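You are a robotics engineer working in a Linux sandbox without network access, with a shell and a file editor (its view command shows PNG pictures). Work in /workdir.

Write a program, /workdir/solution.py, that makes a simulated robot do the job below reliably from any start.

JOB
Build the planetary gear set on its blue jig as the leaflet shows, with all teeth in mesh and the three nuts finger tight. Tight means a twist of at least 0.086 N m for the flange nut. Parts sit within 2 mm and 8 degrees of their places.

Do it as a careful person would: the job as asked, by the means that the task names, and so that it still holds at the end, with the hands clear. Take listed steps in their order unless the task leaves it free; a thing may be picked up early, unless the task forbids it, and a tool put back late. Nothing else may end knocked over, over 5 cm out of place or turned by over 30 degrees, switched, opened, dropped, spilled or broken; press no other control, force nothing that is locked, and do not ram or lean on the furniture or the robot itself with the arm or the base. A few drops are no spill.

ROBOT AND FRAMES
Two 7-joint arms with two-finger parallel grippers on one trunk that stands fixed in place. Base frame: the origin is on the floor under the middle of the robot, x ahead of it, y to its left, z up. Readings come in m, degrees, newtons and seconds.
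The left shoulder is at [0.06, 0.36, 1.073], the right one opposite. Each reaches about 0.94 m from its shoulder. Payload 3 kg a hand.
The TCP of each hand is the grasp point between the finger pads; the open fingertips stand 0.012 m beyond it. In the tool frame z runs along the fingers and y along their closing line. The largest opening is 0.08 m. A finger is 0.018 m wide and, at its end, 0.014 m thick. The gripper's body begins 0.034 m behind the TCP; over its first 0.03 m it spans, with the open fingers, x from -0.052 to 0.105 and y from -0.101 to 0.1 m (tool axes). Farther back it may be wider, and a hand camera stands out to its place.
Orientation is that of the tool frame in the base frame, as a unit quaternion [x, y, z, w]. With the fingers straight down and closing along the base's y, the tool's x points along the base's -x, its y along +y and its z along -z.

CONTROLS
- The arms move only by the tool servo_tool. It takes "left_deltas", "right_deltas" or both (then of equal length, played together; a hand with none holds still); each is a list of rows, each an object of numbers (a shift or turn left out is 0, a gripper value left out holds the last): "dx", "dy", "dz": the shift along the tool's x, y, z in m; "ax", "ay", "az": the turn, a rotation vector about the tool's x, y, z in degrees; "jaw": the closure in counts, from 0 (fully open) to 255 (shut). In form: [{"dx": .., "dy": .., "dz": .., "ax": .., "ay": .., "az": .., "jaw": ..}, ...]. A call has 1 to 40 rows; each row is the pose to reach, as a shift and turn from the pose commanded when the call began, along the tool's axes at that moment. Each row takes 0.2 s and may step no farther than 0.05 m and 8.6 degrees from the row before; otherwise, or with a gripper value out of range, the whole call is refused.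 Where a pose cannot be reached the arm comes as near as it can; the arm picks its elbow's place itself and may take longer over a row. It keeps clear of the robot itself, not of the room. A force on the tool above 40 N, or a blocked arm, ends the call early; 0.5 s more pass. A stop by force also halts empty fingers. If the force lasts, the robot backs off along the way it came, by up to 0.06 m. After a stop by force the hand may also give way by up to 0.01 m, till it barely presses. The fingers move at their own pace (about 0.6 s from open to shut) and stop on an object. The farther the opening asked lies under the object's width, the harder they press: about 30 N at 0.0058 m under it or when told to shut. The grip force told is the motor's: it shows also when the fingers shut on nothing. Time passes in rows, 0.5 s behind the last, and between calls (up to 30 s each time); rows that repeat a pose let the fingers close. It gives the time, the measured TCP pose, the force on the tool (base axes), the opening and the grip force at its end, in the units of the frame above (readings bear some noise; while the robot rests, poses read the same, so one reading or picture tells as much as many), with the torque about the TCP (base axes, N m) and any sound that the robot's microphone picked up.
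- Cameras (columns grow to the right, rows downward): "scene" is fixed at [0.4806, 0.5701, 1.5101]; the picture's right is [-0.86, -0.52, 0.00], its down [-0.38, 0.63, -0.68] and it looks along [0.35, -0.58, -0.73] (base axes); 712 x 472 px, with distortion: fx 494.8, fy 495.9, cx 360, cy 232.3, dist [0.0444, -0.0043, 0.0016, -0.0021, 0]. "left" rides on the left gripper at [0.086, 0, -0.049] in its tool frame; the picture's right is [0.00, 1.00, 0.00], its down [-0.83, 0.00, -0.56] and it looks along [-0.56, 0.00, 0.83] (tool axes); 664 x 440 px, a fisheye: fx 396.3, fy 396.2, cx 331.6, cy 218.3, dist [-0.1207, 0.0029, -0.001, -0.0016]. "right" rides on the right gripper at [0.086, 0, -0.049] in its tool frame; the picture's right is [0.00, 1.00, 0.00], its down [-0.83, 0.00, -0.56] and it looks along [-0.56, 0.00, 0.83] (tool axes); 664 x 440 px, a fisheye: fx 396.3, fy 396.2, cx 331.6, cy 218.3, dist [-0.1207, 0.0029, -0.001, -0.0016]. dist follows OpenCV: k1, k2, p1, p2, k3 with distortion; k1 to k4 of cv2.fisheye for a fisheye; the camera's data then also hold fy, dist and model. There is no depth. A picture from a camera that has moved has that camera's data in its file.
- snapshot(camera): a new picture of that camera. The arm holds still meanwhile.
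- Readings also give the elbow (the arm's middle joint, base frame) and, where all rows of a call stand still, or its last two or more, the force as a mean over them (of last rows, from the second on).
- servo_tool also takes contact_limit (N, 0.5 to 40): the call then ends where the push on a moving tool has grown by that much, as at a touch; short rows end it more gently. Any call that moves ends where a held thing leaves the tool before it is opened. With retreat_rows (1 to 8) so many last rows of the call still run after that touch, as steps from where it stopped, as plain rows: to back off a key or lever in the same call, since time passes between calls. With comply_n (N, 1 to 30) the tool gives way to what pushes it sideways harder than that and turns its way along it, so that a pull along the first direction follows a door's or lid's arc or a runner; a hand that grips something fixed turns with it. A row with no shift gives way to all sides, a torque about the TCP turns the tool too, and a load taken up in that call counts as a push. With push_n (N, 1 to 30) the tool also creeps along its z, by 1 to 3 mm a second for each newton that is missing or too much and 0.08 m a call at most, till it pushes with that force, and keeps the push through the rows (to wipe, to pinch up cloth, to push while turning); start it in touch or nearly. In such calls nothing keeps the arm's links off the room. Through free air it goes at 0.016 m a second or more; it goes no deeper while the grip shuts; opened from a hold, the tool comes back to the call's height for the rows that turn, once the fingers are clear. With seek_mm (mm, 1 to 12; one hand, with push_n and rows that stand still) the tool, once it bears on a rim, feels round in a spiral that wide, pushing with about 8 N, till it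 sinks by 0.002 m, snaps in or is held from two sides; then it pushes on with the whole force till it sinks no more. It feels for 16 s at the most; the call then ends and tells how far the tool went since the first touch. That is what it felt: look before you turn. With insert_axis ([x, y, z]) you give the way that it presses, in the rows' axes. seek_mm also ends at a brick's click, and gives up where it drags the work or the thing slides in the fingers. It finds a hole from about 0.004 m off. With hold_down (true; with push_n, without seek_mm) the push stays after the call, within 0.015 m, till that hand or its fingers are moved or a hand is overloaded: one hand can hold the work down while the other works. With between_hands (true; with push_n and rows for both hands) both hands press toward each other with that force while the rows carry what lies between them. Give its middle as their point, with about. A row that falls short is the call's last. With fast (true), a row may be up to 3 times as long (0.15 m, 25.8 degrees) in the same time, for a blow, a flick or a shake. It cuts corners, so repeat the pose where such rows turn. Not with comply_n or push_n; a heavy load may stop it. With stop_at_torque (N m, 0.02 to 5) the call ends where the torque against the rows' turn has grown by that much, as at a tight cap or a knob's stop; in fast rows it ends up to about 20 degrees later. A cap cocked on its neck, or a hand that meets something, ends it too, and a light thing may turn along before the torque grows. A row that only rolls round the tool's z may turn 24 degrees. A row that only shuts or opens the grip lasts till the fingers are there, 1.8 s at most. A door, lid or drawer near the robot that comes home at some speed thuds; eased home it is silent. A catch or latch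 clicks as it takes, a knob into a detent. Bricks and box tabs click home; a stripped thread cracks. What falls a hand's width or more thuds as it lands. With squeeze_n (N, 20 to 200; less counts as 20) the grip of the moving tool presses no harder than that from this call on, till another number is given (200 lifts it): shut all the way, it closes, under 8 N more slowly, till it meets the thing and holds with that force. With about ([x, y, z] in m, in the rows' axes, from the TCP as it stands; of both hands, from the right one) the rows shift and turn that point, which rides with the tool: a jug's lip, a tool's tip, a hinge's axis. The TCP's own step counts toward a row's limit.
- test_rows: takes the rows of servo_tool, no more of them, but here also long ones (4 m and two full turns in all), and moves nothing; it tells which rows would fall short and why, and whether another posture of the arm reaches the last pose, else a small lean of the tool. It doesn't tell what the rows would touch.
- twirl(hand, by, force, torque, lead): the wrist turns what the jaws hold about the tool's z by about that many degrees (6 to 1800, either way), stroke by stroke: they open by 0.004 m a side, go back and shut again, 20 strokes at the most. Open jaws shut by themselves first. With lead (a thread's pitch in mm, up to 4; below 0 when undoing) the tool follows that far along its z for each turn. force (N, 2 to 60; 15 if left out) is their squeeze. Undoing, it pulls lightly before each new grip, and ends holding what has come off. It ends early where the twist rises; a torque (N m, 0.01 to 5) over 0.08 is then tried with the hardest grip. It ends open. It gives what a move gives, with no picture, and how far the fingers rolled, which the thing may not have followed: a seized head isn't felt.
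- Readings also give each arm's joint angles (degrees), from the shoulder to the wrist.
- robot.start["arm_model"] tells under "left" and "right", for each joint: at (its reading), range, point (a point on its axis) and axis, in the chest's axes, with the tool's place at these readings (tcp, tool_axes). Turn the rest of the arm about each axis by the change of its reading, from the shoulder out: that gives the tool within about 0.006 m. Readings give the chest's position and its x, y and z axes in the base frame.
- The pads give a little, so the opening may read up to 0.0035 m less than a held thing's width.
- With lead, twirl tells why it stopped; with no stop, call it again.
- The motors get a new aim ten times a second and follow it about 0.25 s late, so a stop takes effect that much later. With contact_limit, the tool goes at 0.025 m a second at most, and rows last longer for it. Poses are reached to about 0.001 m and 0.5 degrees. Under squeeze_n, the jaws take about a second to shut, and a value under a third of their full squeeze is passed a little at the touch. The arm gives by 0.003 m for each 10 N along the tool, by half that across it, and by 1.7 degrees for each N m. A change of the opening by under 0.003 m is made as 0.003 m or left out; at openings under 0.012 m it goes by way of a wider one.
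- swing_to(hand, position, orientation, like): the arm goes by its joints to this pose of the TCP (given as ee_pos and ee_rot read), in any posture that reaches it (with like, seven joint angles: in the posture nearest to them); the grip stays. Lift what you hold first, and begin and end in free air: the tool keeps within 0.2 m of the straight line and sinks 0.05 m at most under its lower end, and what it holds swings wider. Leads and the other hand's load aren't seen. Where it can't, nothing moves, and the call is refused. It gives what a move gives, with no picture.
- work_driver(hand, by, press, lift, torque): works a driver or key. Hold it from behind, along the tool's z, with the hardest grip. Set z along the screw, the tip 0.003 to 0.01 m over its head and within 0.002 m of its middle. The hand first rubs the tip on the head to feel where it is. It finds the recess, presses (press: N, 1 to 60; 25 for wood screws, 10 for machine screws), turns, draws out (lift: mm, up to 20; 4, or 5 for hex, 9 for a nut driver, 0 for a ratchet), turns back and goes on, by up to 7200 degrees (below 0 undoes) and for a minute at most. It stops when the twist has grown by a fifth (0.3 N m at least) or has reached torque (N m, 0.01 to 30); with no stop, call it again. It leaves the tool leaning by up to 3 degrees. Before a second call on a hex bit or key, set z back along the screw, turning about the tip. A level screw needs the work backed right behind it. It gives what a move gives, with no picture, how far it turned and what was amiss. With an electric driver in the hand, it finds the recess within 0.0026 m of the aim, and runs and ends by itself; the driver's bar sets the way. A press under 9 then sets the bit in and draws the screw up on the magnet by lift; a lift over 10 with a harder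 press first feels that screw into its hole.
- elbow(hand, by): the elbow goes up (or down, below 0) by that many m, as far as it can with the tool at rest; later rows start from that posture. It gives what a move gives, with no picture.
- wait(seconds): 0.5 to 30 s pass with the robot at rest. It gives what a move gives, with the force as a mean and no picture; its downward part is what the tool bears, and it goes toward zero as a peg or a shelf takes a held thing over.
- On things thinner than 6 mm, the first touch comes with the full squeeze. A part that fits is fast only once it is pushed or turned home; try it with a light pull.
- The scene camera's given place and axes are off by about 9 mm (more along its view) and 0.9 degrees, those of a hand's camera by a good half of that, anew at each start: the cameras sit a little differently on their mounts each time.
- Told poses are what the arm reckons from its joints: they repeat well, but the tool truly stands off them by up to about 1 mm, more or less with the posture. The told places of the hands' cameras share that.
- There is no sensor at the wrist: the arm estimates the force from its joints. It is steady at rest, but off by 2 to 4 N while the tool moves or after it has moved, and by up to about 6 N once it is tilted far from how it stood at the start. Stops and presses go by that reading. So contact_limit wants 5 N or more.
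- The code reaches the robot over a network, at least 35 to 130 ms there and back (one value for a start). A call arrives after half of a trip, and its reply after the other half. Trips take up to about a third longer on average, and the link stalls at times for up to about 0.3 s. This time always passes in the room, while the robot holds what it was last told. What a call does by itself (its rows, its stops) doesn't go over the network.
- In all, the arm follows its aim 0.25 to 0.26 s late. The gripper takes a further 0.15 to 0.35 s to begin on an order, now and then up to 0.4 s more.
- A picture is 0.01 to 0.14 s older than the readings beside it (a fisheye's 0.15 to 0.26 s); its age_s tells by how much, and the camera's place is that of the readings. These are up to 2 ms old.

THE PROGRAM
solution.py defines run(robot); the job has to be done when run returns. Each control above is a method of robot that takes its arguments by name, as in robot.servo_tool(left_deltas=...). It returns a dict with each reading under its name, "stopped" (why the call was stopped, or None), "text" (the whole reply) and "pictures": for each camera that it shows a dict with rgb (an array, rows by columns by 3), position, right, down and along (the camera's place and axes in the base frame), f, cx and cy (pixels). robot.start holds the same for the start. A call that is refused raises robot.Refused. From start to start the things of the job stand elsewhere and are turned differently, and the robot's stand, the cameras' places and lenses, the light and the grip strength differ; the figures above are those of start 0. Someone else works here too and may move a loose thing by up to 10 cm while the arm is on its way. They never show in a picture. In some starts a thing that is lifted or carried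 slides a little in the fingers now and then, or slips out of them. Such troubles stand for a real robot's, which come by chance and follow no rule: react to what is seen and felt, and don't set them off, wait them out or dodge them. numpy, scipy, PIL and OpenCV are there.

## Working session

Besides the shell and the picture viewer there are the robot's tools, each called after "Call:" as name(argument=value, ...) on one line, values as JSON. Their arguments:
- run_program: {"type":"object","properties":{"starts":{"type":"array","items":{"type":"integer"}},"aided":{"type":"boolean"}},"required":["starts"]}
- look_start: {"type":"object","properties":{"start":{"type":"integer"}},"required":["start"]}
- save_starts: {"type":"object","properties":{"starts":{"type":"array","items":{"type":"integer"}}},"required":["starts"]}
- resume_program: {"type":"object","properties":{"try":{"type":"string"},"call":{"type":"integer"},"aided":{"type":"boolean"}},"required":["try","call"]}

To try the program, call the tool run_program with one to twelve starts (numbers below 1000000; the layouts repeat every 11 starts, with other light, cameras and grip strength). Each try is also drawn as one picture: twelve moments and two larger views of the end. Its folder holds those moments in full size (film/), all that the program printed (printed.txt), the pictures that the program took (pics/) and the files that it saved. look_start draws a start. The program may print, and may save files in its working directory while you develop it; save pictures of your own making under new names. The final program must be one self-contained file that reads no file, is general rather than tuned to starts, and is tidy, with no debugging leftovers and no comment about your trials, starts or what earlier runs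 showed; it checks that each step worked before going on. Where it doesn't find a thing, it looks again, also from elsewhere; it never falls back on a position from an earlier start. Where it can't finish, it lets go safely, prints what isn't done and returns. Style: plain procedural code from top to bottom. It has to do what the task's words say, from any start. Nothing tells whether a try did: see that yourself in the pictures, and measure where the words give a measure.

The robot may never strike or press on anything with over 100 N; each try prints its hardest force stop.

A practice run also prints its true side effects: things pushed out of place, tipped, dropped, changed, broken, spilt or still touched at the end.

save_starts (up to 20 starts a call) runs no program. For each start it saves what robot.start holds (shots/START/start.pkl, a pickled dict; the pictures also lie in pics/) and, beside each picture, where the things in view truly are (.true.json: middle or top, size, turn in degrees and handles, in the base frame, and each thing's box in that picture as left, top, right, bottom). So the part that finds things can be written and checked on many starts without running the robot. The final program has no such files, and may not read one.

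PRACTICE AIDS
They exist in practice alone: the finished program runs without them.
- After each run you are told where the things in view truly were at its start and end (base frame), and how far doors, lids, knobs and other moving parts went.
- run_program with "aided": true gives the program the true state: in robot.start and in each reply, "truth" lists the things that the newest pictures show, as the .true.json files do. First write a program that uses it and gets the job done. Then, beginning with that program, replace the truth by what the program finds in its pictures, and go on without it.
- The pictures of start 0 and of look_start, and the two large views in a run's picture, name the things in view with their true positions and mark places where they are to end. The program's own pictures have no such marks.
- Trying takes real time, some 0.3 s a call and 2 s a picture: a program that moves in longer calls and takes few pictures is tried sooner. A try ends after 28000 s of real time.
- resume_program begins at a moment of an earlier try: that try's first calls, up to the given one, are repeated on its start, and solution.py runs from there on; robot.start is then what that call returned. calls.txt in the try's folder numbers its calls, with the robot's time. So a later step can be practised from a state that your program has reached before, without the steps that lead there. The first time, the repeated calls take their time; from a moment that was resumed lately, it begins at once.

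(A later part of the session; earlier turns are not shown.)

```bash
cd /workdir && cat src/80_steps.py src/90_main.py; cat dev/build.sh dev/hook.py dev/watch.py dev/sum.py
```

```text
# ---------------------------------------------------------------- picking and setting down

def refresh(part, views, half_size):
    """Find a part again in close pictures; it must still be about where it was."""
    kind, known = part.kind, part.pose
    tilt = 2 if lean(known) > 0.1 else 0.01
    pose = search(kind, [known], views, offset_grid(half_size, 0.6 * MM))[0][1]
    pose = fit(kind, pose, views, [3, 3, 0.7, tilt, tilt, 10 if PERIOD[kind] > 1 or lean(known) > 50 else 0.01],
               prior=known, axes=inverse(known) @ stance(part))[1]
    if likeness(kind, pose, views[-1:]) < 0.45:
        raise Setback(f"the {kind} is no longer where it was")
    part.pose = pose


def pick(plan):
    """Look at a part closely, grip it and lift it clear."""
    part, hand, kind = plan.part, plan.hand, plan.part.kind

    def approach(height):
        return stance(part) @ raised(plan.approach, height)

    world.failed.append(approach(0))
    lookout = shifted(approach(0), -0.09 * approach(0)[:3, 2])
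    views = [look_from(hand, raised(lookout, travel_height() - lookout[2, 3]), plan.gap)]
    refresh(part, views, 9 * MM)
    move(hand, approach(75 * MM))
    lower(hand, approach(30 * MM), step=5 * MM)
    pause(hand)
    refresh(part, views + [look(hand)], 2 * MM)

    target = approach(0)
    settle(hand, approach(24 * MM))
    lower(hand, approach(-3 * MM * lies_flat(part) - 1.2 * MM * (kind == "ring")))
    if tool(hand)[2, 3] - target[2, 3] > 3 * MM:
        raise Setback(f"something is in the way at the {kind}")
    set_gap(hand, 0)
    if not -3.5 * MM < finger_gap(hand) - WIDTH[kind] < 4.5 * MM:
        set_gap(hand, plan.gap)
        raise Setback(f"the fingers did not close on the {kind}")
    world.failed.pop()
    grip = nudged(plan.grip, difference(target, tool(hand)) * [1, 0, 1, 0, 1, 0])
    world.held = SimpleNamespace(part=part, hand=hand, grip=grip, gap=finger_gap(hand), origin=tool(hand))
    rise(hand)


def measure_sag():
    """See how the held ring has sagged and twisted in the fingers, and go by that."""
    held = world.held
    view = look(held.hand)
    view.blockers = []
    expected = view.tool @ inverse(held.grip)
    side = np.sign(inverse(held.grip)[1, 3])
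    poses = [nudged(view.tool, (0, 0, 0, side * sag, pitch, yaw)) @ inverse(held.grip)
             for sag in (1, 3, 6, 9, 12) for pitch in (-2, 0, 2) for yaw in range(-4, 5)]
    offsets = offset_grid(6 * MM, 0.6 * MM)[:, [0, 2, 1]] @ view.tool[:3, :3].T
    fits = [fit("ring", pose, [view], [1, 0.5, 1, 5, 2, 3], expected, held.grip)
            for _, pose in search("ring", poses, [view], offsets, keep=3)]
    pose = max(fits, key=lambda entry: entry[0])[1]
    if likeness("ring", pose, [view]) > 0.5:
        held.grip = inverse(pose) @ view.tool


def let_go():
    """Open the fingers a little and draw them up off the part."""
    held, world.held = world.held, None
    set_gap(held.hand, WIDTH[held.part.kind] + 6 * MM)
    move(held.hand, raised(tool(held.hand), 45 * MM), step=7 * MM, rest=2)


def free_spots(part):
    """Roomy places on the bare table or a board, within easy reach of both arms."""
    table = world.table
    taken = abs(table.local[..., :2]).max(-1) < 0.09
    for other in world.loose:
        if other is not part:
            taken |= norm((table.grid - other.pose[:3, 3])[..., :2]) < RADIUS[other.kind] + 10 * MM
    room = ndimage.distance_transform_edt(~taken) * MAP_CELL - RADIUS[part.kind]
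    stretch = np.max([norm((table.grid - SHOULDER[hand])[..., :2]) for hand in HANDS], axis=0)
    spots = []
    for surface, height in ((table.bare, 0), (table.boards & (table.outlines < 0.6), BOARD_THICKNESS)):
        level = ndimage.distance_transform_edt(np.pad(surface & table.inside, 1))[1:-1, 1:-1] * MAP_CELL
        merit = np.minimum(room, 0.06) - 0.4 * np.maximum(stretch - 0.66, 0)
        merit[(level < RADIUS[part.kind] + 15 * MM) | (room < 5 * MM)] = -np.inf
        for _ in range(3):
            if np.isfinite(merit.max()):
                spot = table.grid.reshape(-1, 3)[merit.argmax()]
                spots.append((merit.max(), spot + UP * height))
                merit[norm(table.grid - spot) < 0.08] = -np.inf
    return [spot for _, spot in sorted(spots, key=lambda entry: -entry[0])]


def set_down():
    """Put the held part on a free place, upright if the grip allows, or else back where it was."""
    part, hand, grip = world.held.part, world.held.hand, world.held.grip
    kind, points, spots = part.kind, obstacles(part), free_spots(part)
    choices = [[frame(spot, spin(angle)) for angle in range(0, 360, 15)] for spot in spots]
    if lean(part.pose) >= 50:
        as_found = inverse(stance(part)) @ world.held.origin @ inverse(grip)
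        choices += [[frame(spot, spin(outward(hand, spot) + angle)) @ as_found for angle in (160, 180, 200)]
                    for spot in spots]
    for goals in choices:
        cost, index = easiest(hand, goals @ grip, WIDTH[kind] + 6 * MM, above(points, goals[0], kind), COST_LIMIT)
        if cost < COST_LIMIT:
            target = goals[index] @ grip
            break
    else:
        target = world.held.origin
    travel(hand, raised(target, 50 * MM))
    lower(hand, raised(target, -1.5 * MM), limit=6)
    part.pose = target @ inverse(grip)
    let_go()


# ---------------------------------------------------------------- building

# Heights of a part's underside on the jig, in mm: clear of all that it goes over, where it meets
# its close fit, and where it comes to rest (a nut: on the start of its thread).
LEVELS = {"washer": (30, 13, -2), "bearing": (45, 19, 0), "planet": (45, 18, 0), "sun": (45, 18, 0),
          "ring": (66, 18, 0), "plate": (66, 37, 19), "nut": (48, 37, 33)}
PITCH = 1.25 * MM
NUT_TRAVEL = 8.5 * MM
NUT_OPENING = 19.5 * MM
STROKE = 240


def seat_for(kind):
    """Where the next part of a kind belongs; gears are turned so that their teeth will mesh."""
    place = [PIN_CIRCLE * (ORDER.count(kind) == 3), 0, LEVELS[kind][2] * MM]
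    for angle in [mesh_angle()] if kind == "ring" else (0, 120, 240):
        seat = world.jig @ frame(rotation=spin(angle)) @ frame(place)
        if all(norm((part.pose - seat)[:2, 3]) > 10 * MM for part in world.built if part.kind == kind):
            return seat


def fit_on_seat(kind, seat, view):
    """The likeness and pose of a part on its seat, however it is turned there."""
    poses = [seat @ frame(rotation=spin(angle)) for angle in np.arange(0, PERIOD[kind], np.degrees(MM / RADIUS[kind]))]
    pose = search(kind, poses, [view], offset_grid(1.2 * MM, 0.6 * MM))[0][1]
    pose = fit(kind, pose, [view], [1, 1, 1, 0.01, 0.01, 5])[1]
    return likeness(kind, pose, [view]), pose


def mesh_angle():
    """Look how the planets stand, and give the turn at which the ring's teeth meet their gaps."""
    hand = nearer_hand(world.jig[:3, 3])
    view = look_from(hand, viewpoint(hand, world.jig[:3, 3], 0.11))
    poses = [fit_on_seat("planet", part.pose, view)[1] for part in world.built if part.kind == "planet"]
    shares = heading((inverse(world.jig) @ poses)[:, :3, 0]) / PERIOD["planet"]
    return PERIOD["ring"] * (0.5 + np.angle(np.exp(2j * np.pi * shares).sum()) / (2 * np.pi))


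def sink(hand, height):
    """Go straight down till the tool is at a height or touches; tell how much is missing."""
    lower(hand, raised(tool(hand), height - MM - tool(hand)[2, 3]), step=2 * MM)
    return tool(hand)[2, 3] - height


def insert(goal, release_height):
    """Lower the held part onto its seat; where it bears on a rim, feel round for the way in."""
    held = world.held
    hand, kind = held.hand, held.part.kind
    clear, close, rest = np.array(LEVELS[kind]) * MM
    travel(hand, raised(goal, clear - rest + 10 * MM) @ held.grip)
    if kind == "ring":
        measure_sag()
    target = goal @ held.grip
    settle(hand, raised(target, clear - rest), tolerance=0.6 * MM)
    if not lower(hand, raised(target, close - rest + 3 * MM)):
        settle(hand, raised(target, close - rest + 3 * MM))
    for width in (3, 4, 6):
        if sink(hand, target[2, 3] + release_height) < 2 * MM or kind in ("washer", "ring"):
            return
        servo(hand, [tool(hand)] * 2, push_n=8, seek_mm=width, insert_axis=(-tool(hand)[2, :3]).tolist())
        if tool(hand)[2, 3] - target[2, 3] - release_height < 2 * MM:
            return
    if tool(hand)[2, 3] - target[2, 3] > (close - rest) * 0.75:
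        raise Setback(f"the {kind} does not go in")


def confirm(kind, seat, hand):
    """The pose of a part on its seat, from a picture or, if that leaves doubt, from others."""
    for roll in (None, 0, 70):
        view = look(hand) if roll is None else look_from(hand, viewpoint(hand, seat[:3, 3], 0.1, roll))
        score, pose = fit_on_seat(kind, seat, view)
        if score > (0.65 if kind == "washer" and roll is not None else 0.45):
            return frame(seat[:3, 3], pose[:3, :3])
    raise Setback(f"the {kind} is not on its seat")


def free_washer(seat, hand):
    """A washer that has wedged askew at the top of the post drops home when it is pressed level."""
    if fit_on_seat("washer", seat, look(hand))[0] < 0.45:
        hand = nearer_hand(seat[:3, 3])
        press_post(hand)
        rise(hand)


def note_built(kind, pose):
    world.built.append(SimpleNamespace(kind=kind, pose=pose, sunk=0.0, loose=kind == "nut"))


def build_in(kind):
    """Bring a part of this kind to its seat or, if no grip allows that, to a better place."""
    parts = sure_parts(kind)
    if not parts:
        raise Setback(f"no {kind} is in sight")
    seat = seat_for(kind)
    goals = [seat @ frame(rotation=spin(angle)) for angle in np.arange(0, 359, 15 if kind == "nut" else GRIP_STEP[kind])]
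    plan = plan_carry(parts, goals) or min(map(plan_fetch, parts), key=lambda plan: plan.cost)
    if plan.cost > 3 * COST_LIMIT:
        raise Setback(f"the fingers can't get at the {kind}")
    pick(plan)
    if kind != "bearing" and lean(plan.part.pose) >= 50:
        return set_down()
    cost, goal, height = plan_release(kind, plan.hand, plan.grip, goals, above(obstacles(plan.part), seat, kind))
    if cost > COST_LIMIT:
        return set_down()
    insert(goal, height)
    let_go()
    if kind == "washer":
        free_washer(seat, plan.hand)
    note_built(kind, confirm(kind, seat, plan.hand))
    world.loose = [part for part in world.loose if part is not plan.part]


def over_nut(hand, point):
    """The tool pose that begins a stroke with the pads at a point, leaning no more than the reach demands."""
    pads = [frame(point, pointing_down(outward(hand, point), -tilt)) for tilt in np.arange(0, 20, 0.5)]
    poses = np.array([nudged(pose, [0, 0, -9.5, 0, 0, 45 * SIDE[hand] - STROKE / 2]) for pose in pads])
    return poses[np.argmax(spare_reach(hand, poses) > 0)]


def pries_jaws(hand):
    """Roll on by 120 degrees at most with the jaws shut: a tight nut stays put, and its corners pry them apart.

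    That takes the grip force times half the nut's width, well over the twist asked for.
    """
    gaps = [finger_gap(hand)]
    for _ in range(12):
        roll_tool(hand, 10)
        gaps.append(finger_gap(hand))
        if gaps[-1] - min(gaps) > 1.1 * MM:
            return True
    return False


def tighten(nut):
    """Run a nut down its stud stroke by stroke, until it is finger tight."""
    hand = nearer_hand(nut.pose[:3, 3])
    start = over_nut(hand, nut.pose[:3, 3] + UP * 6 * MM)
    travel(hand, raised(start, 30 * MM), NUT_OPENING)
    for _ in range(14):
        low = raised(start, -min(nut.sunk, NUT_TRAVEL))
        settle(hand, raised(low, 8 * MM), tolerance=0.5 * MM, tries=3)
        lower(hand, low)
        set_gap(hand, 0)
        if finger_gap(hand) < 10 * MM:
            set_gap(hand, NUT_OPENING)
            world.built = [part for part in world.built if part is not nut]
            raise Setback("a nut is missing from its stud")
        if nut.sunk < 0.85 * NUT_TRAVEL:
            roll_tool(hand, STROKE)
        elif pries_jaws(hand):
            break
        else:
            roll_tool(hand, STROKE - 120)
        nut.sunk += PITCH * STROKE / 360
        set_gap(hand, NUT_OPENING)
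        move(hand, raised(tool(hand), 7 * MM))
        roll_tool(hand, -STROKE)
    else:
        raise Setback("a nut does not come tight")
    set_gap(hand, NUT_OPENING)
    move(hand, raised(tool(hand), 45 * MM), step=10 * MM, rest=2)
    nut.pose = confirm("nut", raised(nut.pose, -NUT_TRAVEL), hand)
    nut.loose = False


# ---------------------------------------------------------------- the job

def steps_left():
    wanted = ORDER[len(world.built):]
    untightened = wanted.count("nut") + sum(part.loose for part in world.built)
    return [f"put on the {kind}" for kind in wanted] + ["tighten a nut"] * untightened


def next_step():
    for hand in HANDS:
        attempt(unwind, hand)
    if not world.calibrated:
        find_jig()
    elif world.held:
        set_down()
    elif len(world.built) == len(ORDER):
        tighten(next(part for part in world.built if part.loose))
    elif world.stale:
        survey()
    else:
        build_in(ORDER[len(world.built)])


def attempt(step, *arguments):
    """Take a step; after a setback, what was known of the loose parts no longer counts."""
    try:
        step(*arguments)
    except Setback as setback:
        print(f"Setback: {setback}.")
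        world.stale = True


def withdraw(hand, pose):
    rise(hand)
    cross(hand, pose)


def run(robot):
    vars(world).update(robot=robot, readings=dict(robot.start), calibrated=False, stale=True, surveys=0,
                       mount={name: np.eye(4) for name in HANDS + ("scene",)},
                       held=None, stuck=set(), built=[], pegs=[], failed=[])
    home = {hand: tool(hand) for hand in HANDS}
    tries = 0
    while steps_left() and tries < 16:
        before = steps_left()
        attempt(next_step)
        tries = tries + 1 if steps_left() == before else 0

    for step in (set_down, let_go):
        if world.held:
            attempt(step)
    for hand in HANDS:
        attempt(park, hand)
    for hand in HANDS:
        attempt(withdraw, hand, home[hand])
    print("Not done: " + ", ".join(steps_left()) + "." if steps_left() else "The gear set is built and its nuts are tight.")
cd /workdir; cat src/*.py dev/hook.py dev/watch.py $@ > solution.py; python3 -c "import ast;ast.parse(open('solution.py').read())"


# ---- development hooks
import pickle as _pk, time as _tm, os as _os, traceback as _tb
_dev = SimpleNamespace(f=None, t0=_tm.time(), views=[], calls=0, verbose=False)
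np.set_printoptions(suppress=True, precision=1, linewidth=200)
def log(*a):
    if _dev.f is None: _dev.f = open('log.txt', 'w', buffering=1)
    print('%d|%.0f' % (_dev.calls, world.readings.get('clock', 0)), *['%.2f' % x if isinstance(x, (float, np.floating)) else x for x in a], file=_dev.f)
_look = look
def look(name):
    v = _look(name); v.index = len(_dev.views); v.truth = world.readings.get('truth')
    h = getattr(world, 'held', None)
    _dev.views.append(dict(name=name, tool=v.tool, gap=v.gap, truth=v.truth, mount=dict(world.mount), jig=getattr(world, 'jig', None), clock=world.readings.get('clock'), call=_dev.calls,
        held=h and (h.part.kind, h.grip.copy()), built=[(p.kind, p.pose) for p in getattr(world, 'built', [])]))
    _pk.dump(_dev.views, open('views.pkl', 'wb'))
    return v
_call = call
def call(control, **a):
    _dev.calls += 1
    r = _call(control, **a)
    if control != 'snapshot':
        h = a.get('hand') or ('left' if 'left_deltas' in a else 'right')
        with open('trace.txt', 'a') as f:
            print(_dev.calls, '%.1f' % r.get('clock', 0), control[:5], h[0], len(a.get(h + '_deltas', [])), {k: v for k, v in a.items() if 'deltas' not in k and k not in ('hand', 'insert_axis', 'about')} or '', tool(h)[:3, 3] * 1000, 'F', np.array(world.readings[h + '_ft_force']), 'M %.2f' % world.readings[h + '_moment'][2], 'gap %.1f' % (finger_gap(h) * 1000), (r.get('stopped') or '')[:110], *[(k, v) for k, v in r.items() if 'touch' in k or 'rolled' in k], file=f)
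    return r
def checkpoint(name):
    d = {k: v for k, v in vars(world).items() if k != 'robot'}
    _pk.dump((_dev.calls, d), open(f'cp_{name}.pkl', 'wb')); log('CP', name)
def restore(robot, path):
    _dev.calls, d = _pk.load(open(path, 'rb')); vars(world).update(d); world.robot = robot; world.stuck = set(); world.readings.update(robot.start)
_KIND = {'bronze thrust washer': 'washer', 'needle bearing': 'bearing', 'planet gear': 'planet', 'sun gear': 'sun', 'ring gear': 'ring', 'three-armed plate': 'plate', 'flange nut': 'nut'}
def truth_near(kind, point):
    ts = [t for t in world.readings.get('truth') or [] if _KIND.get(t['name']) == kind]
    if not ts: return ''
    t = min(ts, key=lambda t: norm(np.array(t['centre']) - point))
    return 'true%s y%s t%s' % ((np.array(t['centre']) - point) * 1000, t['yaw'], t['tilt'])
def dpose(a, b):
    d = inverse(a) @ b
    return np.r_[d[:3, 3] * 1000, turn_vector(d[:3, :3])]
def gtilt(g): return round(np.degrees(np.arctan2(g[2, 0], -g[2, 2])))
# ---- logging wrappers round the real program
def _wrap(name, before=None, after=None):
    f = globals()[name]
    def g(*a, **k):
        s = before(*a, **k) if before else None
        r = f(*a, **k)
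        if after: after(r, s, *a, **k)
        return r
    globals()[name] = g
def _held_truth():
    h = world.held
    return truth_near(h.part.kind, middle_of(h.part.kind, tool(h.hand) @ inverse(h.grip))) if h else ''
def print(*a, file=None, **k):
    import builtins
    builtins.print(*a, file=file, **k)
    if file is None: log('!!', *a)
_dev.step = 0
def _cp():
    _dev.step += 1
    d = {k: v for k, v in vars(world).items() if k != 'robot'}
    _pk.dump((_dev.calls, d), open(f'cp_{_dev.calls}.pkl', 'wb'))
_wrap('next_step', _cp)
_wrap('hunt', None, lambda r, s, k, v: log('hunt', k, [(p.pose[:3, 3] * 1000, round(lean(p.pose))) for p in world.loose if p.score == SURE]))
_wrap('find_jig', None, lambda r, s: log('jig', world.jig[:3, 3] * 1000, heading(world.jig[:3, 0])))
_wrap('survey', None, lambda r, s, *a: log('survey', len(world.loose), 'of', 13 - len(world.built), 'min %.2f' % min([p.score for p in world.loose] + [9])))
_wrap('pick', lambda plan: (log('PICK', plan.part.kind, plan.hand, 'tilt', gtilt(plan.grip), 'cost', plan.cost, 'gap %.0f' % (plan.gap * 1000), 'at', plan.part.pose[:3, 3] * 1000, 'lean %.0f' % lean(plan.part.pose)), plan.part.pose)[1],
      lambda r, s, plan: log('  got', (plan.part.pose - s)[:3, 3] * 1000, 'gap', finger_gap(plan.hand) * 1000, 'N', world.readings[plan.hand + '_grasp_force']))
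_wrap('measure_sag', lambda: world.held.grip, lambda r, s: log('  inhand', *([r[0], dpose(r[1], s)] if r else []), 'used', dpose(world.held.grip, s), _held_truth()))
_wrap('insert', None, lambda r, s, goal, h: log('  in', (tool(world.held.hand) - raised(goal, h) @ world.held.grip)[:3, 3] * 1000, 'up %.0f' % (h * 1000)))
_wrap('fit_on_seat', None, lambda r, s, kind, seat, view: log('  seat', kind, r[0], dpose(seat, r[1])[[0, 1, 2, 5]], truth_near(kind, middle_of(kind, seat))))
_wrap('set_down', lambda: world.held.part, lambda r, s: log('  SETDOWN', s.pose[:3, 3] * 1000, 'lean %.0f' % lean(s.pose)))
_wrap('tighten', lambda n: log('TIGHTEN'), lambda r, s, n: log('  tight', n.sunk * 1000))
_wrap('press_post', lambda h: world.calibrated and log('PRESS'))
def _after_call(r, s, control, **a):
    if control == 'twirl': log('  twirl', (tool(a['hand'])[:3, 3] - world.jig[:3, 3]) * 1000, 'lean %.1f' % (180 - lean(tool(a['hand']))), r.get('fingers rolled'), r.get('strokes'), r['stopped'], r.get('sound') or '')
    elif control == 'swing_to': log('UNWOUND', a['hand'], np.array(world.readings[a['hand'] + '_joint angles']).round()[:3])
    elif 'seek_mm' in a: log('  seek', (r['stopped'] or '')[30:75])
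_wrap('call', None, _after_call)
_run = run
def run(robot):
    try:
        if robot.start.get('clock', 0) > 1:
            _first = [True]; _ns = next_step
            def _resumed():
                if _first.pop() if _first else False: restore(robot, min(open('/workdir/tmp/resume.txt').read().split(), key=lambda p: abs(_pk.load(open(p, 'rb'))[1]['readings']['clock'] - robot.start['clock']))); [vars(p).setdefault('loose', p.kind == 'nut') for p in world.built]
                _ns()
            globals()['next_step'] = _resumed
        _run(robot); log('END built', len(world.built), 'left', len(steps_left()), 'real %.0f' % (_tm.time() - _dev.t0))
    except Exception: log(_tb.format_exc())
import sys,re,glob,numpy as np
for d in sys.argv[1:]:
    print('==',d[5:],'layout',int(d.split('start')[1])%11); pick=''; seeks=0
    for l in open(d+'/log.txt'):
        l=re.sub(' +',' ',l.strip()); w=l.split(' ')
        if len(w)<2: continue
        nums=lambda t:[float(x) for x in t.split()]
        tr=re.search(r'true\[(.*?)\] y\S+ t(\S+)',l)
        if w[1]=='PICK':
            pick=w[2]
            if float(w[7])>4 or (w[2]=='bearing' and w[9]!='26'): print(l)
        elif w[1]=='inhand':
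            if tr and (pick!='plate' and np.abs(nums(tr[1])).max()>(3.2 if pick=='ring' else 2.3) or float(tr[2])>3): print(pick,re.sub(r'used \[[-0. ]*\]','',l))
            elif not re.search(r'used \[[-0. ]*\]',l): print(pick,l)
        elif w[1]=='seat':
            if .25<float(w[3])<.5: print(l[:60])
        elif w[1]=='in':
            if np.abs(nums(re.search(r'\[(.*?)\]',l)[1])).max()>2: print(pick,l)
        elif w[1]=='seek':
            seeks+=1
            if 'sank and bears' not in l: print(pick,l)
        elif w[1]=='survey':
            if w[2]!=w[4] or float(w[6])<.65: print(l)
        elif w[1]=='END': print(l,'seeks',seeks)
        elif w[1] not in ('got','jig','TIGHTEN','twirl') and 'is built' not in l: print(l[:170])
```

```bash
cd /workdir && bash dev/build.sh && wc -l solution.py
```

```text
1726 solution.py
```

Call:
run_program(starts=[44,45,46,47,48,49,50,51,52,53,54], aided=true)

```text
start 44: the program ran to its end; ended at 1081 s after 688 calls; force stops 0; side effects: none; picture: runs/028_start44/film.png
truly, at the start (base frame, m): bronze thrust washer middle [0.825, -0.164, 0.759], turned -89.0 degrees; needle bearing middle [0.655, 0.025, 0.749], turned 90.0 degrees; planet gear middle [0.792, -0.042, 0.757], turned -41.0 degrees; needle bearing middle [0.722, -0.026, 0.757], turned 132.0 degrees; planet gear middle [0.593, 0.063, 0.749], turned 160.0 degrees; needle bearing middle [0.772, -0.183, 0.757], turned -25.0 degrees; planet gear middle [0.848, -0.296, 0.749], turned 58.0 degrees; sun gear middle [0.762, -0.277, 0.769], turned 130.0 degrees; ring gear middle [0.638, 0.256, 0.757], turned 12.0 degrees; three-armed plate middle [0.823, 0.174, 0.758], turned -149.0 degrees; flange nut middle [0.605, -0.049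, 0.763], turned -89.0 degrees; flange nut middle [0.606, -0.115, 0.763], turned -89.0 degrees; flange nut middle [0.607, -0.181, 0.763], turned -89.0 degrees; parts board middle [0.735, 0.26, 0.751], turned -90.0 degrees
truly, at the end (base frame, m): planet gear middle [0.738, 0.027, 0.789], turned -66.0 degrees; planet gear middle [0.804, 0.065, 0.789], turned 53.0 degrees; planet gear middle [0.738, 0.103, 0.789], turned 102.0 degrees; sun gear middle [0.76, 0.065, 0.809], turned -124.0 degrees; ring gear middle [0.76, 0.065, 0.789], turned 38.0 degrees; three-armed plate middle [0.771, 0.065, 0.807], turned -90.0 degrees; flange nut middle [0.804, 0.065, 0.81], turned -158.0 degrees; flange nut middle [0.738, 0.103, 0.81], turned -59.0 degrees; flange nut middle [0.738, 0.027, 0.81], turned -122.0 degrees; parts board middle [0.735, 0.259, 0.751], turned -90.0 degrees
The gear set is built and its nuts are tight.

start 45: the program ran to its end; ended at 1174 s after 732 calls; force stops 0; side effects: none; picture: runs/028_start45/film.png
truly, at the start (base frame, m): bronze thrust washer middle [0.833, -0.247, 0.759], turned -90.0 degrees; needle bearing middle [0.853, -0.111, 0.757], turned 21.0 degrees; planet gear middle [0.698, -0.365, 0.749], turned 98.0 degrees; needle bearing middle [0.811, 0.09, 0.759], turned -78.0 degrees; planet gear middle [0.606, 0.036, 0.749], turned -130.0 degrees; needle bearing middle [0.633, -0.062, 0.749], turned -20.0 degrees; planet gear middle [0.787, -0.347, 0.749], turned 141.0 degrees; sun gear middle [0.949, -0.316, 0.769], turned -28.0 degrees; ring gear middle [0.626, 0.195, 0.757], turned 84.0 degrees; three-armed plate middle [0.768, 0.305, 0.756], turned 96.0 degrees; flange nut middle [0.615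, -0.129, 0.763], turned -90.0 degrees; flange nut middle [0.615, -0.195, 0.763], turned -90.0 degrees; flange nut middle [0.615, -0.261, 0.763], turned -90.0 degrees; parts board middle [0.735, 0.222, 0.751], turned -91.0 degrees
truly, at the end (base frame, m): planet gear middle [0.738, 0.053, 0.789], turned -145.0 degrees; planet gear middle [0.804, 0.015, 0.789], turned -167.0 degrees; planet gear middle [0.738, -0.023, 0.789], turned 143.0 degrees; sun gear middle [0.76, 0.015, 0.809], turned -74.0 degrees; ring gear middle [0.76, 0.015, 0.789], turned 37.0 degrees; three-armed plate middle [0.755, 0.024, 0.807], turned 30.0 degrees; flange nut middle [0.804, 0.015, 0.81], turned -134.0 degrees; flange nut middle [0.738, 0.053, 0.81], turned 5.0 degrees; flange nut middle [0.738, -0.023, 0.81], turned -98.0 degrees; parts board middle [0.735, 0.222, 0.751], turned -91.0 degrees
Setback: the planet is no longer where it was.
The gear set is built and its nuts are tight.

start 46: the program ran to its end; ended at 1078 s after 709 calls; force stops 0; side effects: none; picture: runs/028_start46/film.png
truly, at the start (base frame, m): bronze thrust washer middle [0.833, -0.147, 0.759], turned -90.0 degrees; needle bearing middle [0.593, 0.098, 0.749], turned -20.0 degrees; planet gear middle [0.734, -0.224, 0.749], turned 87.0 degrees; needle bearing middle [0.56, -0.169, 0.749], turned 134.0 degrees; planet gear middle [0.613, 0.04, 0.749], turned 81.0 degrees; needle bearing middle [0.728, -0.014, 0.757], turned 173.0 degrees; planet gear middle [0.735, -0.126, 0.757], turned -18.0 degrees; sun gear middle [0.65, 0.118, 0.774], turned -76.0 degrees; ring gear middle [0.619, 0.422, 0.755], turned 143.0 degrees; three-armed plate middle [0.801, 0.355, 0.766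], turned -89.0 degrees; flange nut middle [0.615, -0.029, 0.763], turned -90.0 degrees; flange nut middle [0.615, -0.095, 0.763], turned -90.0 degrees; flange nut middle [0.615, -0.161, 0.763], turned -90.0 degrees; parts board middle [0.735, -0.095, 0.751], turned -90.0 degrees
truly, at the end (base frame, m): planet gear middle [0.738, 0.077, 0.789], turned -166.0 degrees; planet gear middle [0.804, 0.115, 0.789], turned 2.0 degrees; planet gear middle [0.738, 0.152, 0.789], turned -70.0 degrees; sun gear middle [0.76, 0.115, 0.809], turned -136.0 degrees; ring gear middle [0.759, 0.115, 0.789], turned 131.0 degrees; three-armed plate middle [0.771, 0.115, 0.807], turned -90.0 degrees; flange nut middle [0.804, 0.115, 0.81], turned -160.0 degrees; flange nut middle [0.738, 0.153, 0.81], turned -93.0 degrees; flange nut middle [0.738, 0.077, 0.81], turned -63.0 degrees; parts board middle [0.735, -0.096, 0.751], turned -90.0 degrees
The gear set is built and its nuts are tight.

start 47: the program ran to its end; ended at 1113 s after 694 calls; force stops 0; side effects: none; picture: runs/028_start47/film.png
truly, at the start (base frame, m): bronze thrust washer middle [0.819, -0.252, 0.759], turned -90.0 degrees; needle bearing middle [0.576, 0.013, 0.749], turned -55.0 degrees; planet gear middle [0.631, 0.073, 0.749], turned 173.0 degrees; needle bearing middle [0.644, -0.333, 0.749], turned -27.0 degrees; planet gear middle [0.6, -0.042, 0.749], turned 150.0 degrees; needle bearing middle [0.853, -0.085, 0.749], turned 151.0 degrees; planet gear middle [0.703, -0.35, 0.749], turned -114.0 degrees; sun gear middle [0.74, -0.155, 0.777], turned -130.0 degrees; ring gear middle [0.631, 0.275, 0.755], turned 41.0 degrees; three-armed plate middle [0.792,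 0.269, 0.756], turned 84.0 degrees; flange nut middle [0.602, -0.132, 0.763], turned -90.0 degrees; flange nut middle [0.602, -0.198, 0.763], turned -90.0 degrees; flange nut middle [0.601, -0.264, 0.763], turned -90.0 degrees; parts board middle [0.725, 0.202, 0.751], turned -90.0 degrees; parts board middle [0.722, -0.199, 0.751], turned -90.0 degrees; leaflet middle [0.995, 0.018, 0.873], turned -90.0 degrees
truly, at the end (base frame, m): planet gear middle [0.738, 0.052, 0.789], turned 147.0 degrees; planet gear middle [0.804, 0.014, 0.789], turned 73.0 degrees; planet gear middle [0.738, -0.023, 0.789], turned -94.0 degrees; sun gear middle [0.76, 0.015, 0.809], turned -46.0 degrees; ring gear middle [0.76, 0.014, 0.789], turned 44.0 degrees; three-armed plate middle [0.755, 0.024, 0.807], turned 30.0 degrees; flange nut middle [0.804, 0.015, 0.81], turned -72.0 degrees; flange nut middle [0.738, 0.053, 0.81], turned -34.0 degrees; flange nut middle [0.738, -0.023, 0.81], turned -35.0 degrees; parts board middle [0.725, 0.202, 0.751], turned -90.0 degrees; parts board middle [0.721, -0.201, 0.751], turned -91.0 degrees; leaflet middle [0.995, 0.018, 0.873], turned -90.0 degrees
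The gear set is built and its nuts are tight.

start 48: the program ran to its end; ended at 1229 s after 758 calls; force stops 0; side effects: none; picture: runs/028_start48/film.png
truly, at the start (base frame, m): bronze thrust washer middle [0.833, -0.247, 0.759], turned -90.0 degrees; needle bearing middle [0.869, 0.074, 0.749], turned 158.0 degrees; planet gear middle [0.623, -0.021, 0.749], turned -126.0 degrees; needle bearing middle [0.628, 0.053, 0.749], turned -80.0 degrees; planet gear middle [0.679, -0.142, 0.757], turned 60.0 degrees; needle bearing middle [0.815, -0.332, 0.749], turned -77.0 degrees; planet gear middle [0.745, -0.229, 0.757], turned 44.0 degrees; sun gear middle [0.93, -0.306, 0.769], turned 22.0 degrees; ring gear middle [0.61, 0.163, 0.755], turned 83.0 degrees; three-armed plate middle [0.803, 0.288, 0.756], turned -107.0 degrees; flange nut middle [0.615, -0.129, 0.763], turned -90.0 degrees; flange nut middle [0.615, -0.195, 0.763], turned -90.0 degrees; flange nut middle [0.615, -0.261, 0.763], turned -90.0 degrees; parts board middle [0.728, 0.231, 0.751], turned -91.0 degrees; parts board middle [0.735, -0.195, 0.751], turned -90.0 degrees
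truly, at the end (base frame, m): planet gear middle [0.803, 0.015, 0.789], turned -170.0 degrees; planet gear middle [0.738, -0.023, 0.789], turned 94.0 degrees; planet gear middle [0.738, 0.052, 0.789], turned 167.0 degrees; sun gear middle [0.76, 0.015, 0.809], turned -14.0 degrees; ring gear middle [0.76, 0.014, 0.789], turned 109.0 degrees; three-armed plate middle [0.755, 0.005, 0.807], turned 150.0 degrees; flange nut middle [0.804, 0.015, 0.81], turned -124.0 degrees; flange nut middle [0.738, 0.053, 0.81], turned -44.0 degrees; flange nut middle [0.738, -0.023, 0.81], turned -27.0 degrees; parts board middle [0.728, 0.231, 0.751], turned -91.0 degrees; parts board middle [0.735, -0.195, 0.751], turned -90.0 degrees
Setback: something is in the way at the bearing.
The gear set is built and its nuts are tight.

start 49: the program ran to its end; ended at 1097 s after 683 calls; force stops 0; side effects: none; picture: runs/028_start49/film.png
truly, at the start (base frame, m): bronze thrust washer middle [0.833, -0.247, 0.759], turned -90.0 degrees; needle bearing middle [0.66, 0.018, 0.749], turned -90.0 degrees; planet gear middle [0.567, -0.173, 0.749], turned 14.0 degrees; needle bearing middle [0.603, 0.065, 0.749], turned 46.0 degrees; planet gear middle [0.763, -0.362, 0.749], turned -131.0 degrees; needle bearing middle [0.671, -0.082, 0.749], turned 68.0 degrees; planet gear middle [0.606, 0.0, 0.749], turned 51.0 degrees; sun gear middle [0.68, -0.266, 0.777], turned -120.0 degrees; ring gear middle [0.643, 0.289, 0.755], turned -110.0 degrees; three-armed plate middle [0.813, 0.28, 0.756], turned -45.0 degrees; flange nut middle [0.615, -0.129, 0.763], turned -90.0 degrees; flange nut middle [0.615, -0.195, 0.763], turned -90.0 degrees; flange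 nut middle [0.615, -0.261, 0.763], turned -90.0 degrees; parts board middle [0.735, -0.195, 0.751], turned -90.0 degrees; parts board middle [0.73, 0.206, 0.751], turned -92.0 degrees
truly, at the end (base frame, m): planet gear middle [0.738, 0.052, 0.789], turned -27.0 degrees; planet gear middle [0.738, -0.024, 0.789], turned -147.0 degrees; planet gear middle [0.804, 0.015, 0.789], turned 21.0 degrees; sun gear middle [0.76, 0.015, 0.809], turned -27.0 degrees; ring gear middle [0.76, 0.015, 0.789], turned 36.0 degrees; three-armed plate middle [0.771, 0.015, 0.807], turned -90.0 degrees; flange nut middle [0.804, 0.015, 0.81], turned -120.0 degrees; flange nut middle [0.738, 0.053, 0.81], turned -41.0 degrees; flange nut middle [0.738, -0.023, 0.81], turned -86.0 degrees; parts board middle [0.735, -0.195, 0.751], turned -90.0 degrees; parts board middle [0.73, 0.206, 0.751], turned -92.0 degrees
The gear set is built and its nuts are tight.

start 50: the program ran to its end; ended at 1251 s after 785 calls; force stops 1, the hardest at 40 N; side effects: none; picture: runs/028_start50/film.png
truly, at the start (base frame, m): bronze thrust washer middle [0.626, -0.057, 0.759], turned -135.0 degrees; needle bearing middle [0.384, 0.037, 0.749], turned -63.0 degrees; planet gear middle [0.68, 0.091, 0.757], turned 32.0 degrees; needle bearing middle [0.788, 0.049, 0.749], turned -37.0 degrees; planet gear middle [0.472, -0.043, 0.749], turned 25.0 degrees; needle bearing middle [0.683, 0.151, 0.759], turned 135.0 degrees; planet gear middle [0.629, 0.043, 0.757], turned 107.0 degrees; sun gear middle [0.723, -0.166, 0.769], turned 42.0 degrees; ring gear middle [0.896, 0.448, 0.757], turned 112.0 degrees; three-armed plate middle [0.665, 0.289, 0.748],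 turned -117.0 degrees; flange nut middle [0.556, 0.181, 0.763], turned -135.0 degrees; flange nut middle [0.509, 0.134, 0.763], turned -135.0 degrees; flange nut middle [0.462, 0.088, 0.763], turned -135.0 degrees; parts board middle [0.594, 0.049, 0.751], turned -135.0 degrees
truly, at the end (base frame, m): planet gear middle [0.718, 0.169, 0.789], turned 170.0 degrees; planet gear middle [0.771, 0.223, 0.789], turned 51.0 degrees; planet gear middle [0.791, 0.15, 0.789], turned 147.0 degrees; sun gear middle [0.76, 0.18, 0.809], turned 120.0 degrees; ring gear middle [0.76, 0.18, 0.789], turned -15.0 degrees; three-armed plate middle [0.768, 0.173, 0.807], turned -135.0 degrees; flange nut middle [0.718, 0.169, 0.81], turned -90.0 degrees; flange nut middle [0.771, 0.223, 0.81], turned -122.0 degrees; flange nut middle [0.791, 0.149, 0.81], turned -112.0 degrees; parts board middle [0.594, 0.049, 0.751], turned -135.0 degrees
Setback: the bearing is no longer where it was.
Setback: the bearing is no longer where it was.
The gear set is built and its nuts are tight.

start 51: the program ran to its end; ended at 1165 s after 748 calls; force stops 1, the hardest at 40 N; side effects: none; picture: runs/028_start51/film.png
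truly, at the start (base frame, m): bronze thrust washer middle [0.833, -0.247, 0.759], turned -90.0 degrees; needle bearing middle [0.565, -0.156, 0.749], turned 5.0 degrees; planet gear middle [0.81, -0.384, 0.749], turned -59.0 degrees; needle bearing middle [0.629, -0.05, 0.749], turned -159.0 degrees; planet gear middle [0.617, 0.022, 0.749], turned 126.0 degrees; needle bearing middle [0.754, -0.196, 0.757], turned 45.0 degrees; planet gear middle [0.732, -0.301, 0.754], turned -10.0 degrees; sun gear middle [0.935, -0.283, 0.769], turned 53.0 degrees; ring gear middle [0.614, 0.261, 0.757], turned -48.0 degrees; three-armed plate middle [0.855, 0.328, 0.754], turned 3.0 degrees; flange nut middle [0.615, -0.129, 0.763], turned -90.0 degrees; flange nut middle [0.615, -0.195, 0.763], turned -90.0 degrees; flange nut middle [0.615, -0.261, 0.763], turned -90.0 degrees; parts board middle [0.725, 0.237, 0.751], turned -88.0 degrees; parts board middle [0.735, -0.195, 0.751], turned -90.0 degrees
truly, at the end (base frame, m): planet gear middle [0.738, 0.053, 0.789], turned 24.0 degrees; planet gear middle [0.804, 0.015, 0.789], turned 97.0 degrees; planet gear middle [0.738, -0.023, 0.789], turned 49.0 degrees; sun gear middle [0.76, 0.015, 0.809], turned 15.0 degrees; ring gear middle [0.76, 0.015, 0.789], turned 44.0 degrees; three-armed plate middle [0.755, 0.025, 0.807], turned 30.0 degrees; flange nut middle [0.804, 0.015, 0.81], turned -128.0 degrees; flange nut middle [0.738, 0.053, 0.81], turned -50.0 degrees; flange nut middle [0.738, -0.023, 0.81], turned -32.0 degrees; parts board middle [0.725, 0.237, 0.751], turned -88.0 degrees; parts board middle [0.735, -0.195, 0.751], turned -90.0 degrees
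Setback: the bearing is no longer where it was.
The gear set is built and its nuts are tight.

start 52: the program ran to its end; ended at 1097 s after 703 calls; force stops 0; side effects: none; picture: runs/028_start52/film.png
truly, at the start (base frame, m): bronze thrust washer middle [0.828, -0.251, 0.759], turned -89.0 degrees; needle bearing middle [0.77, -0.203, 0.757], turned 174.0 degrees; planet gear middle [0.623, 0.073, 0.749], turned -134.0 degrees; needle bearing middle [0.572, 0.01, 0.749], turned 80.0 degrees; planet gear middle [0.606, -0.045, 0.749], turned 39.0 degrees; needle bearing middle [0.725, -0.161, 0.757], turned -105.0 degrees; planet gear middle [0.923, -0.271, 0.749], turned 170.0 degrees; sun gear middle [0.718, -0.09, 0.774], turned -90.0 degrees; ring gear middle [0.638, 0.261, 0.756], turned -92.0 degrees; three-armed plate middle [0.829, 0.286, 0.756], turned 81.0 degrees; flange nut middle [0.608, -0.137, 0.763], turned -89.0 degrees; flange nut middle [0.61, -0.203, 0.763], turned -89.0 degrees; flange nut middle [0.611, -0.269, 0.763], turned -89.0 degrees; parts board middle [0.735, 0.21, 0.751], turned -90.0 degrees; parts board middle [0.73, -0.201, 0.751], turned -89.0 degrees; leaflet middle [0.996, 0.015, 0.873], turned -90.0 degrees
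truly, at the end (base frame, m): planet gear middle [0.738, 0.052, 0.789], turned -166.0 degrees; planet gear middle [0.804, 0.015, 0.789], turned -23.0 degrees; planet gear middle [0.738, -0.023, 0.789], turned -167.0 degrees; sun gear middle [0.76, 0.015, 0.809], turned -106.0 degrees; ring gear middle [0.76, 0.015, 0.789], turned 30.0 degrees; three-armed plate middle [0.754, 0.024, 0.807], turned 30.0 degrees; flange nut middle [0.804, 0.015, 0.81], turned -65.0 degrees; flange nut middle [0.738, -0.023, 0.81], turned -25.0 degrees; flange nut middle [0.738, 0.053, 0.81], turned -75.0 degrees; parts board middle [0.735, 0.21, 0.751], turned -90.0 degrees; parts board middle [0.73, -0.201, 0.751], turned -89.0 degrees; leaflet middle [0.996, 0.015, 0.873], turned -90.0 degrees
The gear set is built and its nuts are tight.

start 53: the program ran to its end; ended at 1225 s after 722 calls; force stops 0; side effects: none; picture: runs/028_start53/film.png
truly, at the start (base frame, m): bronze thrust washer middle [0.817, -0.139, 0.759], turned -88.0 degrees; needle bearing middle [0.871, 0.175, 0.749], turned 66.0 degrees; planet gear middle [0.862, -0.231, 0.749], turned -161.0 degrees; needle bearing middle [0.781, 0.206, 0.749], turned 180.0 degrees; planet gear middle [0.648, -0.118, 0.757], turned 87.0 degrees; needle bearing middle [0.866, 0.137, 0.749], turned -91.0 degrees; planet gear middle [0.683, -0.245, 0.749], turned 27.0 degrees; sun gear middle [0.761, -0.057, 0.777], turned 86.0 degrees; ring gear middle [0.622, 0.337, 0.757], turned -46.0 degrees; three-armed plate middle [0.626, 0.107, 0.752], turned 23.0 degrees; flange nut middle [0.594, -0.03, 0.763], turned -88.0 degrees; flange nut middle [0.597, -0.095, 0.763], turned -88.0 degrees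; flange nut middle [0.6, -0.161, 0.763], turned -88.0 degrees; parts board middle [0.717, -0.091, 0.751], turned -88.0 degrees; parts board middle [0.734, 0.335, 0.751], turned -95.0 degrees
truly, at the end (base frame, m): planet gear middle [0.738, 0.077, 0.789], turned -119.0 degrees; planet gear middle [0.804, 0.115, 0.789], turned 73.0 degrees; planet gear middle [0.738, 0.153, 0.789], turned 48.0 degrees; sun gear middle [0.76, 0.115, 0.809], turned 180.0 degrees; ring gear middle [0.76, 0.115, 0.789], turned -30.0 degrees; three-armed plate middle [0.755, 0.125, 0.807], turned 30.0 degrees; flange nut middle [0.804, 0.115, 0.81], turned -172.0 degrees; flange nut middle [0.738, 0.153, 0.81], turned -96.0 degrees; flange nut middle [0.738, 0.077, 0.81], turned -126.0 degrees; parts board middle [0.717, -0.091, 0.751], turned -88.0 degrees; parts board middle [0.734, 0.335, 0.751], turned -95.0 degrees
The gear set is built and its nuts are tight.

start 54: the program ran to its end; ended at 1265 s after 808 calls; force stops 0; side effects: none; picture: runs/028_start54/film.png
truly, at the start (base frame, m): bronze thrust washer middle [0.81, -0.065, 0.759], turned -88.0 degrees; needle bearing middle [0.728, -0.006, 0.757], turned -166.0 degrees; planet gear middle [0.627, 0.137, 0.749], turned 91.0 degrees; needle bearing middle [0.589, 0.234, 0.749], turned 69.0 degrees; planet gear middle [0.657, 0.226, 0.749], turned 81.0 degrees; needle bearing middle [0.674, -0.049, 0.757], turned 90.0 degrees; planet gear middle [0.729, -0.108, 0.757], turned 87.0 degrees; sun gear middle [0.698, -0.218, 0.769], turned 68.0 degrees; ring gear middle [0.665, 0.454, 0.756], turned -102.0 degrees; three-armed plate middle [0.822, 0.4, 0.756], turned -18.0 degrees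; flange nut middle [0.588, 0.045, 0.763], turned -88.0 degrees; flange nut middle [0.59, -0.021, 0.763], turned -88.0 degrees; flange nut middle [0.593, -0.087, 0.763], turned -88.0 degrees; parts board middle [0.722, 0.356, 0.751], turned -95.0 degrees; parts board middle [0.71, -0.017, 0.751], turned -88.0 degrees
truly, at the end (base frame, m): planet gear middle [0.804, 0.164, 0.789], turned -169.0 degrees; planet gear middle [0.738, 0.203, 0.789], turned 49.0 degrees; planet gear middle [0.738, 0.127, 0.789], turned -143.0 degrees; sun gear middle [0.76, 0.165, 0.809], turned 180.0 degrees; ring gear middle [0.76, 0.165, 0.789], turned 43.0 degrees; three-armed plate middle [0.771, 0.165, 0.807], turned -90.0 degrees; flange nut middle [0.804, 0.165, 0.81], turned -138.0 degrees; flange nut middle [0.738, 0.127, 0.81], turned -118.0 degrees; flange nut middle [0.738, 0.203, 0.81], turned -89.0 degrees; parts board middle [0.722, 0.356, 0.751], turned -95.0 degrees; parts board middle [0.71, -0.017, 0.751], turned -88.0 degrees
Setback: the planet slipped out of the fingers.
Setback: the fingers did not close on the nut.
The gear set is built and its nuts are tight.
```

```bash
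cd /workdir && python3 dev/sum.py runs/028*
```

```text
== 028_start44 layout 0
104|155 seat washer 0.49 [-0.5 0.1 0.9 0.5] true[-0.2 0.4 -0
105|155 seat washer 0.49 [-0.4 0.2 0.7 0.1] true[-0.2 0.4 -0
166|254 PICK bearing left tilt 68 cost 5.14 gap 26 at [646.9 24.6 748.8] lean 90
ring 320|514 inhand used [-0.1 0. -0.6 -0. 0.5 0.5] true[-0.4 0.1 -0.9] y39.0 t0
523|815 tight 7.50
597|941 tight 7.50
684|1072 tight 7.50
688|1081 END built 13 left 0 real 989 seeks 7
== 028_start45 layout 1
washer 101|159 in [ 0.3 -0.6 7.1] up 7
164|257 PICK bearing left tilt 15 cost 4.97 gap 26 at [811.6 89.4 749.9] lean 0
194|304 !! Setback: the planet is no longer where it was.
309|477 PICK sun right tilt 45 cost 4.02 gap 29 at [ 949.2 -316.2 740.2] lean 0
ring 362|566 inhand used [ 0.7 0.1 -0.3 -0.9 0.7 -0. ] true[0.6 0.5 0.5] y37.0 t0
567|885 tight 7.50
647|1020 tight 7.50
728|1164 tight 7.50
732|1174 END built 13 left 0 real 994 seeks 1
== 028_start46 layout 2
planet 284|430 in [-0.4 -0.5 -3.8] up 0
ring 340|514 inhand used [-0.7 0.2 -0.5 -1.3 1.8 0. ] true[-0.7 0.7 0. ] y130.0 t1
540|804 tight 7.50
626|939 tight 7.50
705|1069 tight 7.50
709|1078 END built 13 left 0 real 1014 seeks 4
== 028_start47 layout 3
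washer 101|155 in [ 0.2 -0.2 6.5] up 7
166|258 PICK bearing right tilt 19 cost 3.60 gap 53 at [854.8 -85.1 740. ] lean 0
ring 316|511 inhand used [-0.7 0. -0.7 -0.9 1.8 -0. ] true[0.4 0.5 0.9] y43.0 t1
nut 386|609 in [-2.1 0.7 -0.4] up 0
525|828 tight 7.50
605|961 tight 7.50
690|1102 tight 7.50
694|1113 END built 13 left 0 real 1013 seeks 6
== 028_start48 layout 4
158|246 PICK bearing left tilt -29 cost 10.71 gap 78 at [868.9 73.9 740.8] lean 0
173|282 !! Setback: something is in the way at the bearing.
212|322 PICK bearing left tilt 18 cost 5.76 gap 78 at [868.1 74.2 741.6] lean 0
sun 353|568 seek
sun 355|586 seek
sun 357|605 seek
sun 357|605 in [-0.6 -0.4 3.7] up 0
ring 383|645 inhand used [ 0.9 0.5 4. -1. 0.1 0.2] true[ 0.1 -0.5 -0.8] y110.0 t1
577|938 tight 7.50
665|1073 tight 7.50
754|1220 tight 7.50
758|1229 END built 13 left 0 real 1243 seeks 4
== 028_start49 layout 5
washer 96|156 in [-0.3 0.2 6.4] up 7
160|256 PICK bearing left tilt 69 cost 5.13 gap 26 at [651.8 18.5 749.6] lean 89
ring 319|506 inhand used [-0.7 0.1 -0.4 -0.4 0.7 0.5] true[-0.5 -0.7 -1. ] y36.0 t0
516|815 tight 7.50
600|953 tight 7.50
679|1087 tight 7.50
683|1096 END built 13 left 0 real 1014 seeks 7
== 028_start50 layout 6
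114|190 !! Setback: the bearing is no longer where it was.
159|242 survey 10 of 12 min 0.79
bearing 192|317 in [0.2 0.1 2.6] up 0
222|366 PICK bearing left tilt 0 cost 5.06 gap 26 at [682.3 150.9 750.2] lean 0
229|377 !! Setback: the bearing is no longer where it was.
272|426 PICK bearing left tilt -15 cost 5.51 gap 26 at [681.4 151.4 751.4] lean 0
bearing 298|483 in [-0.5 -0. 3.2] up 0
630|982 tight 7.50
707|1115 tight 7.50
780|1240 tight 7.50
785|1251 END built 13 left 0 real 1190 seeks 7
== 028_start51 layout 7
163|248 !! Setback: the bearing is no longer where it was.
planet 291|448 seek
ring 378|576 inhand used [ 0.5 -0. -0.6 0. 0.6 0.5] true[ 0.2 0.4 -0.8] y43.0 t0
plate 415|638 seek the force on the tool passed its limit at 40
581|889 tight 7.50
661|1018 tight 7.50
744|1155 tight 7.50
748|1165 END built 13 left 0 real 1081 seeks 6
== 028_start52 layout 8
ring 323|502 inhand used [ 0.3 -0.1 -0.8 -0.2 0.6 0.5] true[-0.3 -0.3 -0.5] y30.0 t0
527|809 tight 7.50
613|943 tight 7.50
699|1085 tight 7.50
703|1096 END built 13 left 0 real 999 seeks 2
== 028_start53 layout 9
100|166 seat washer 0.43 [1. 0.9 0.2 0.2] true[0.1 0.4 0.1] 
100|166 PRESS
110|186 seat washer 0.28 [-0.7 1.3 0.1 -0. ] true[0.1 0.4 0.
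142|243 PICK bearing left tilt 12 cost 2.56 gap 77 at [871.2 174.8 739.8] lean 0
170|311 PICK bearing left tilt 79 cost 7.34 gap 77 at [856.9 136.1 749.2] lean 89
192|364 SETDOWN [548.1 7.9 749.1] lean 91
192|364 PICK bearing right tilt -44 cost 4.66 gap 26 at [548.1 7.9 749.1] lean 91
224|421 seat bearing 0.42 [ 0.5 -0.4 -0. -5.8] true[-0. 0.5 
ring 363|645 inhand used [ 0.2 0.2 -0.8 -0.2 0.4 -0.4] true[-0.1 0.4 -0.4] y-30.0 t0
560|948 tight 7.50
637|1082 tight 7.50
718|1216 tight 7.50
722|1225 END built 13 left 0 real 1165 seeks 1
== 028_start54 layout 10
97|170 SETDOWN [ 578.3 -183.1 738.9] lean 0
252|396 !! Setback: the planet slipped out of the fingers.
ring 394|619 inhand used [ 0.1 -0.4 -0.6 -1.5 1.1 0.3] true[0.5 0.1 2.3] y43.0 t0
504|772 !! Setback: the fingers did not close on the nut.
644|985 tight 7.50
725|1122 tight 7.50
804|1255 tight 7.50
808|1265 END built 13 left 0 real 1182 seeks 2
```

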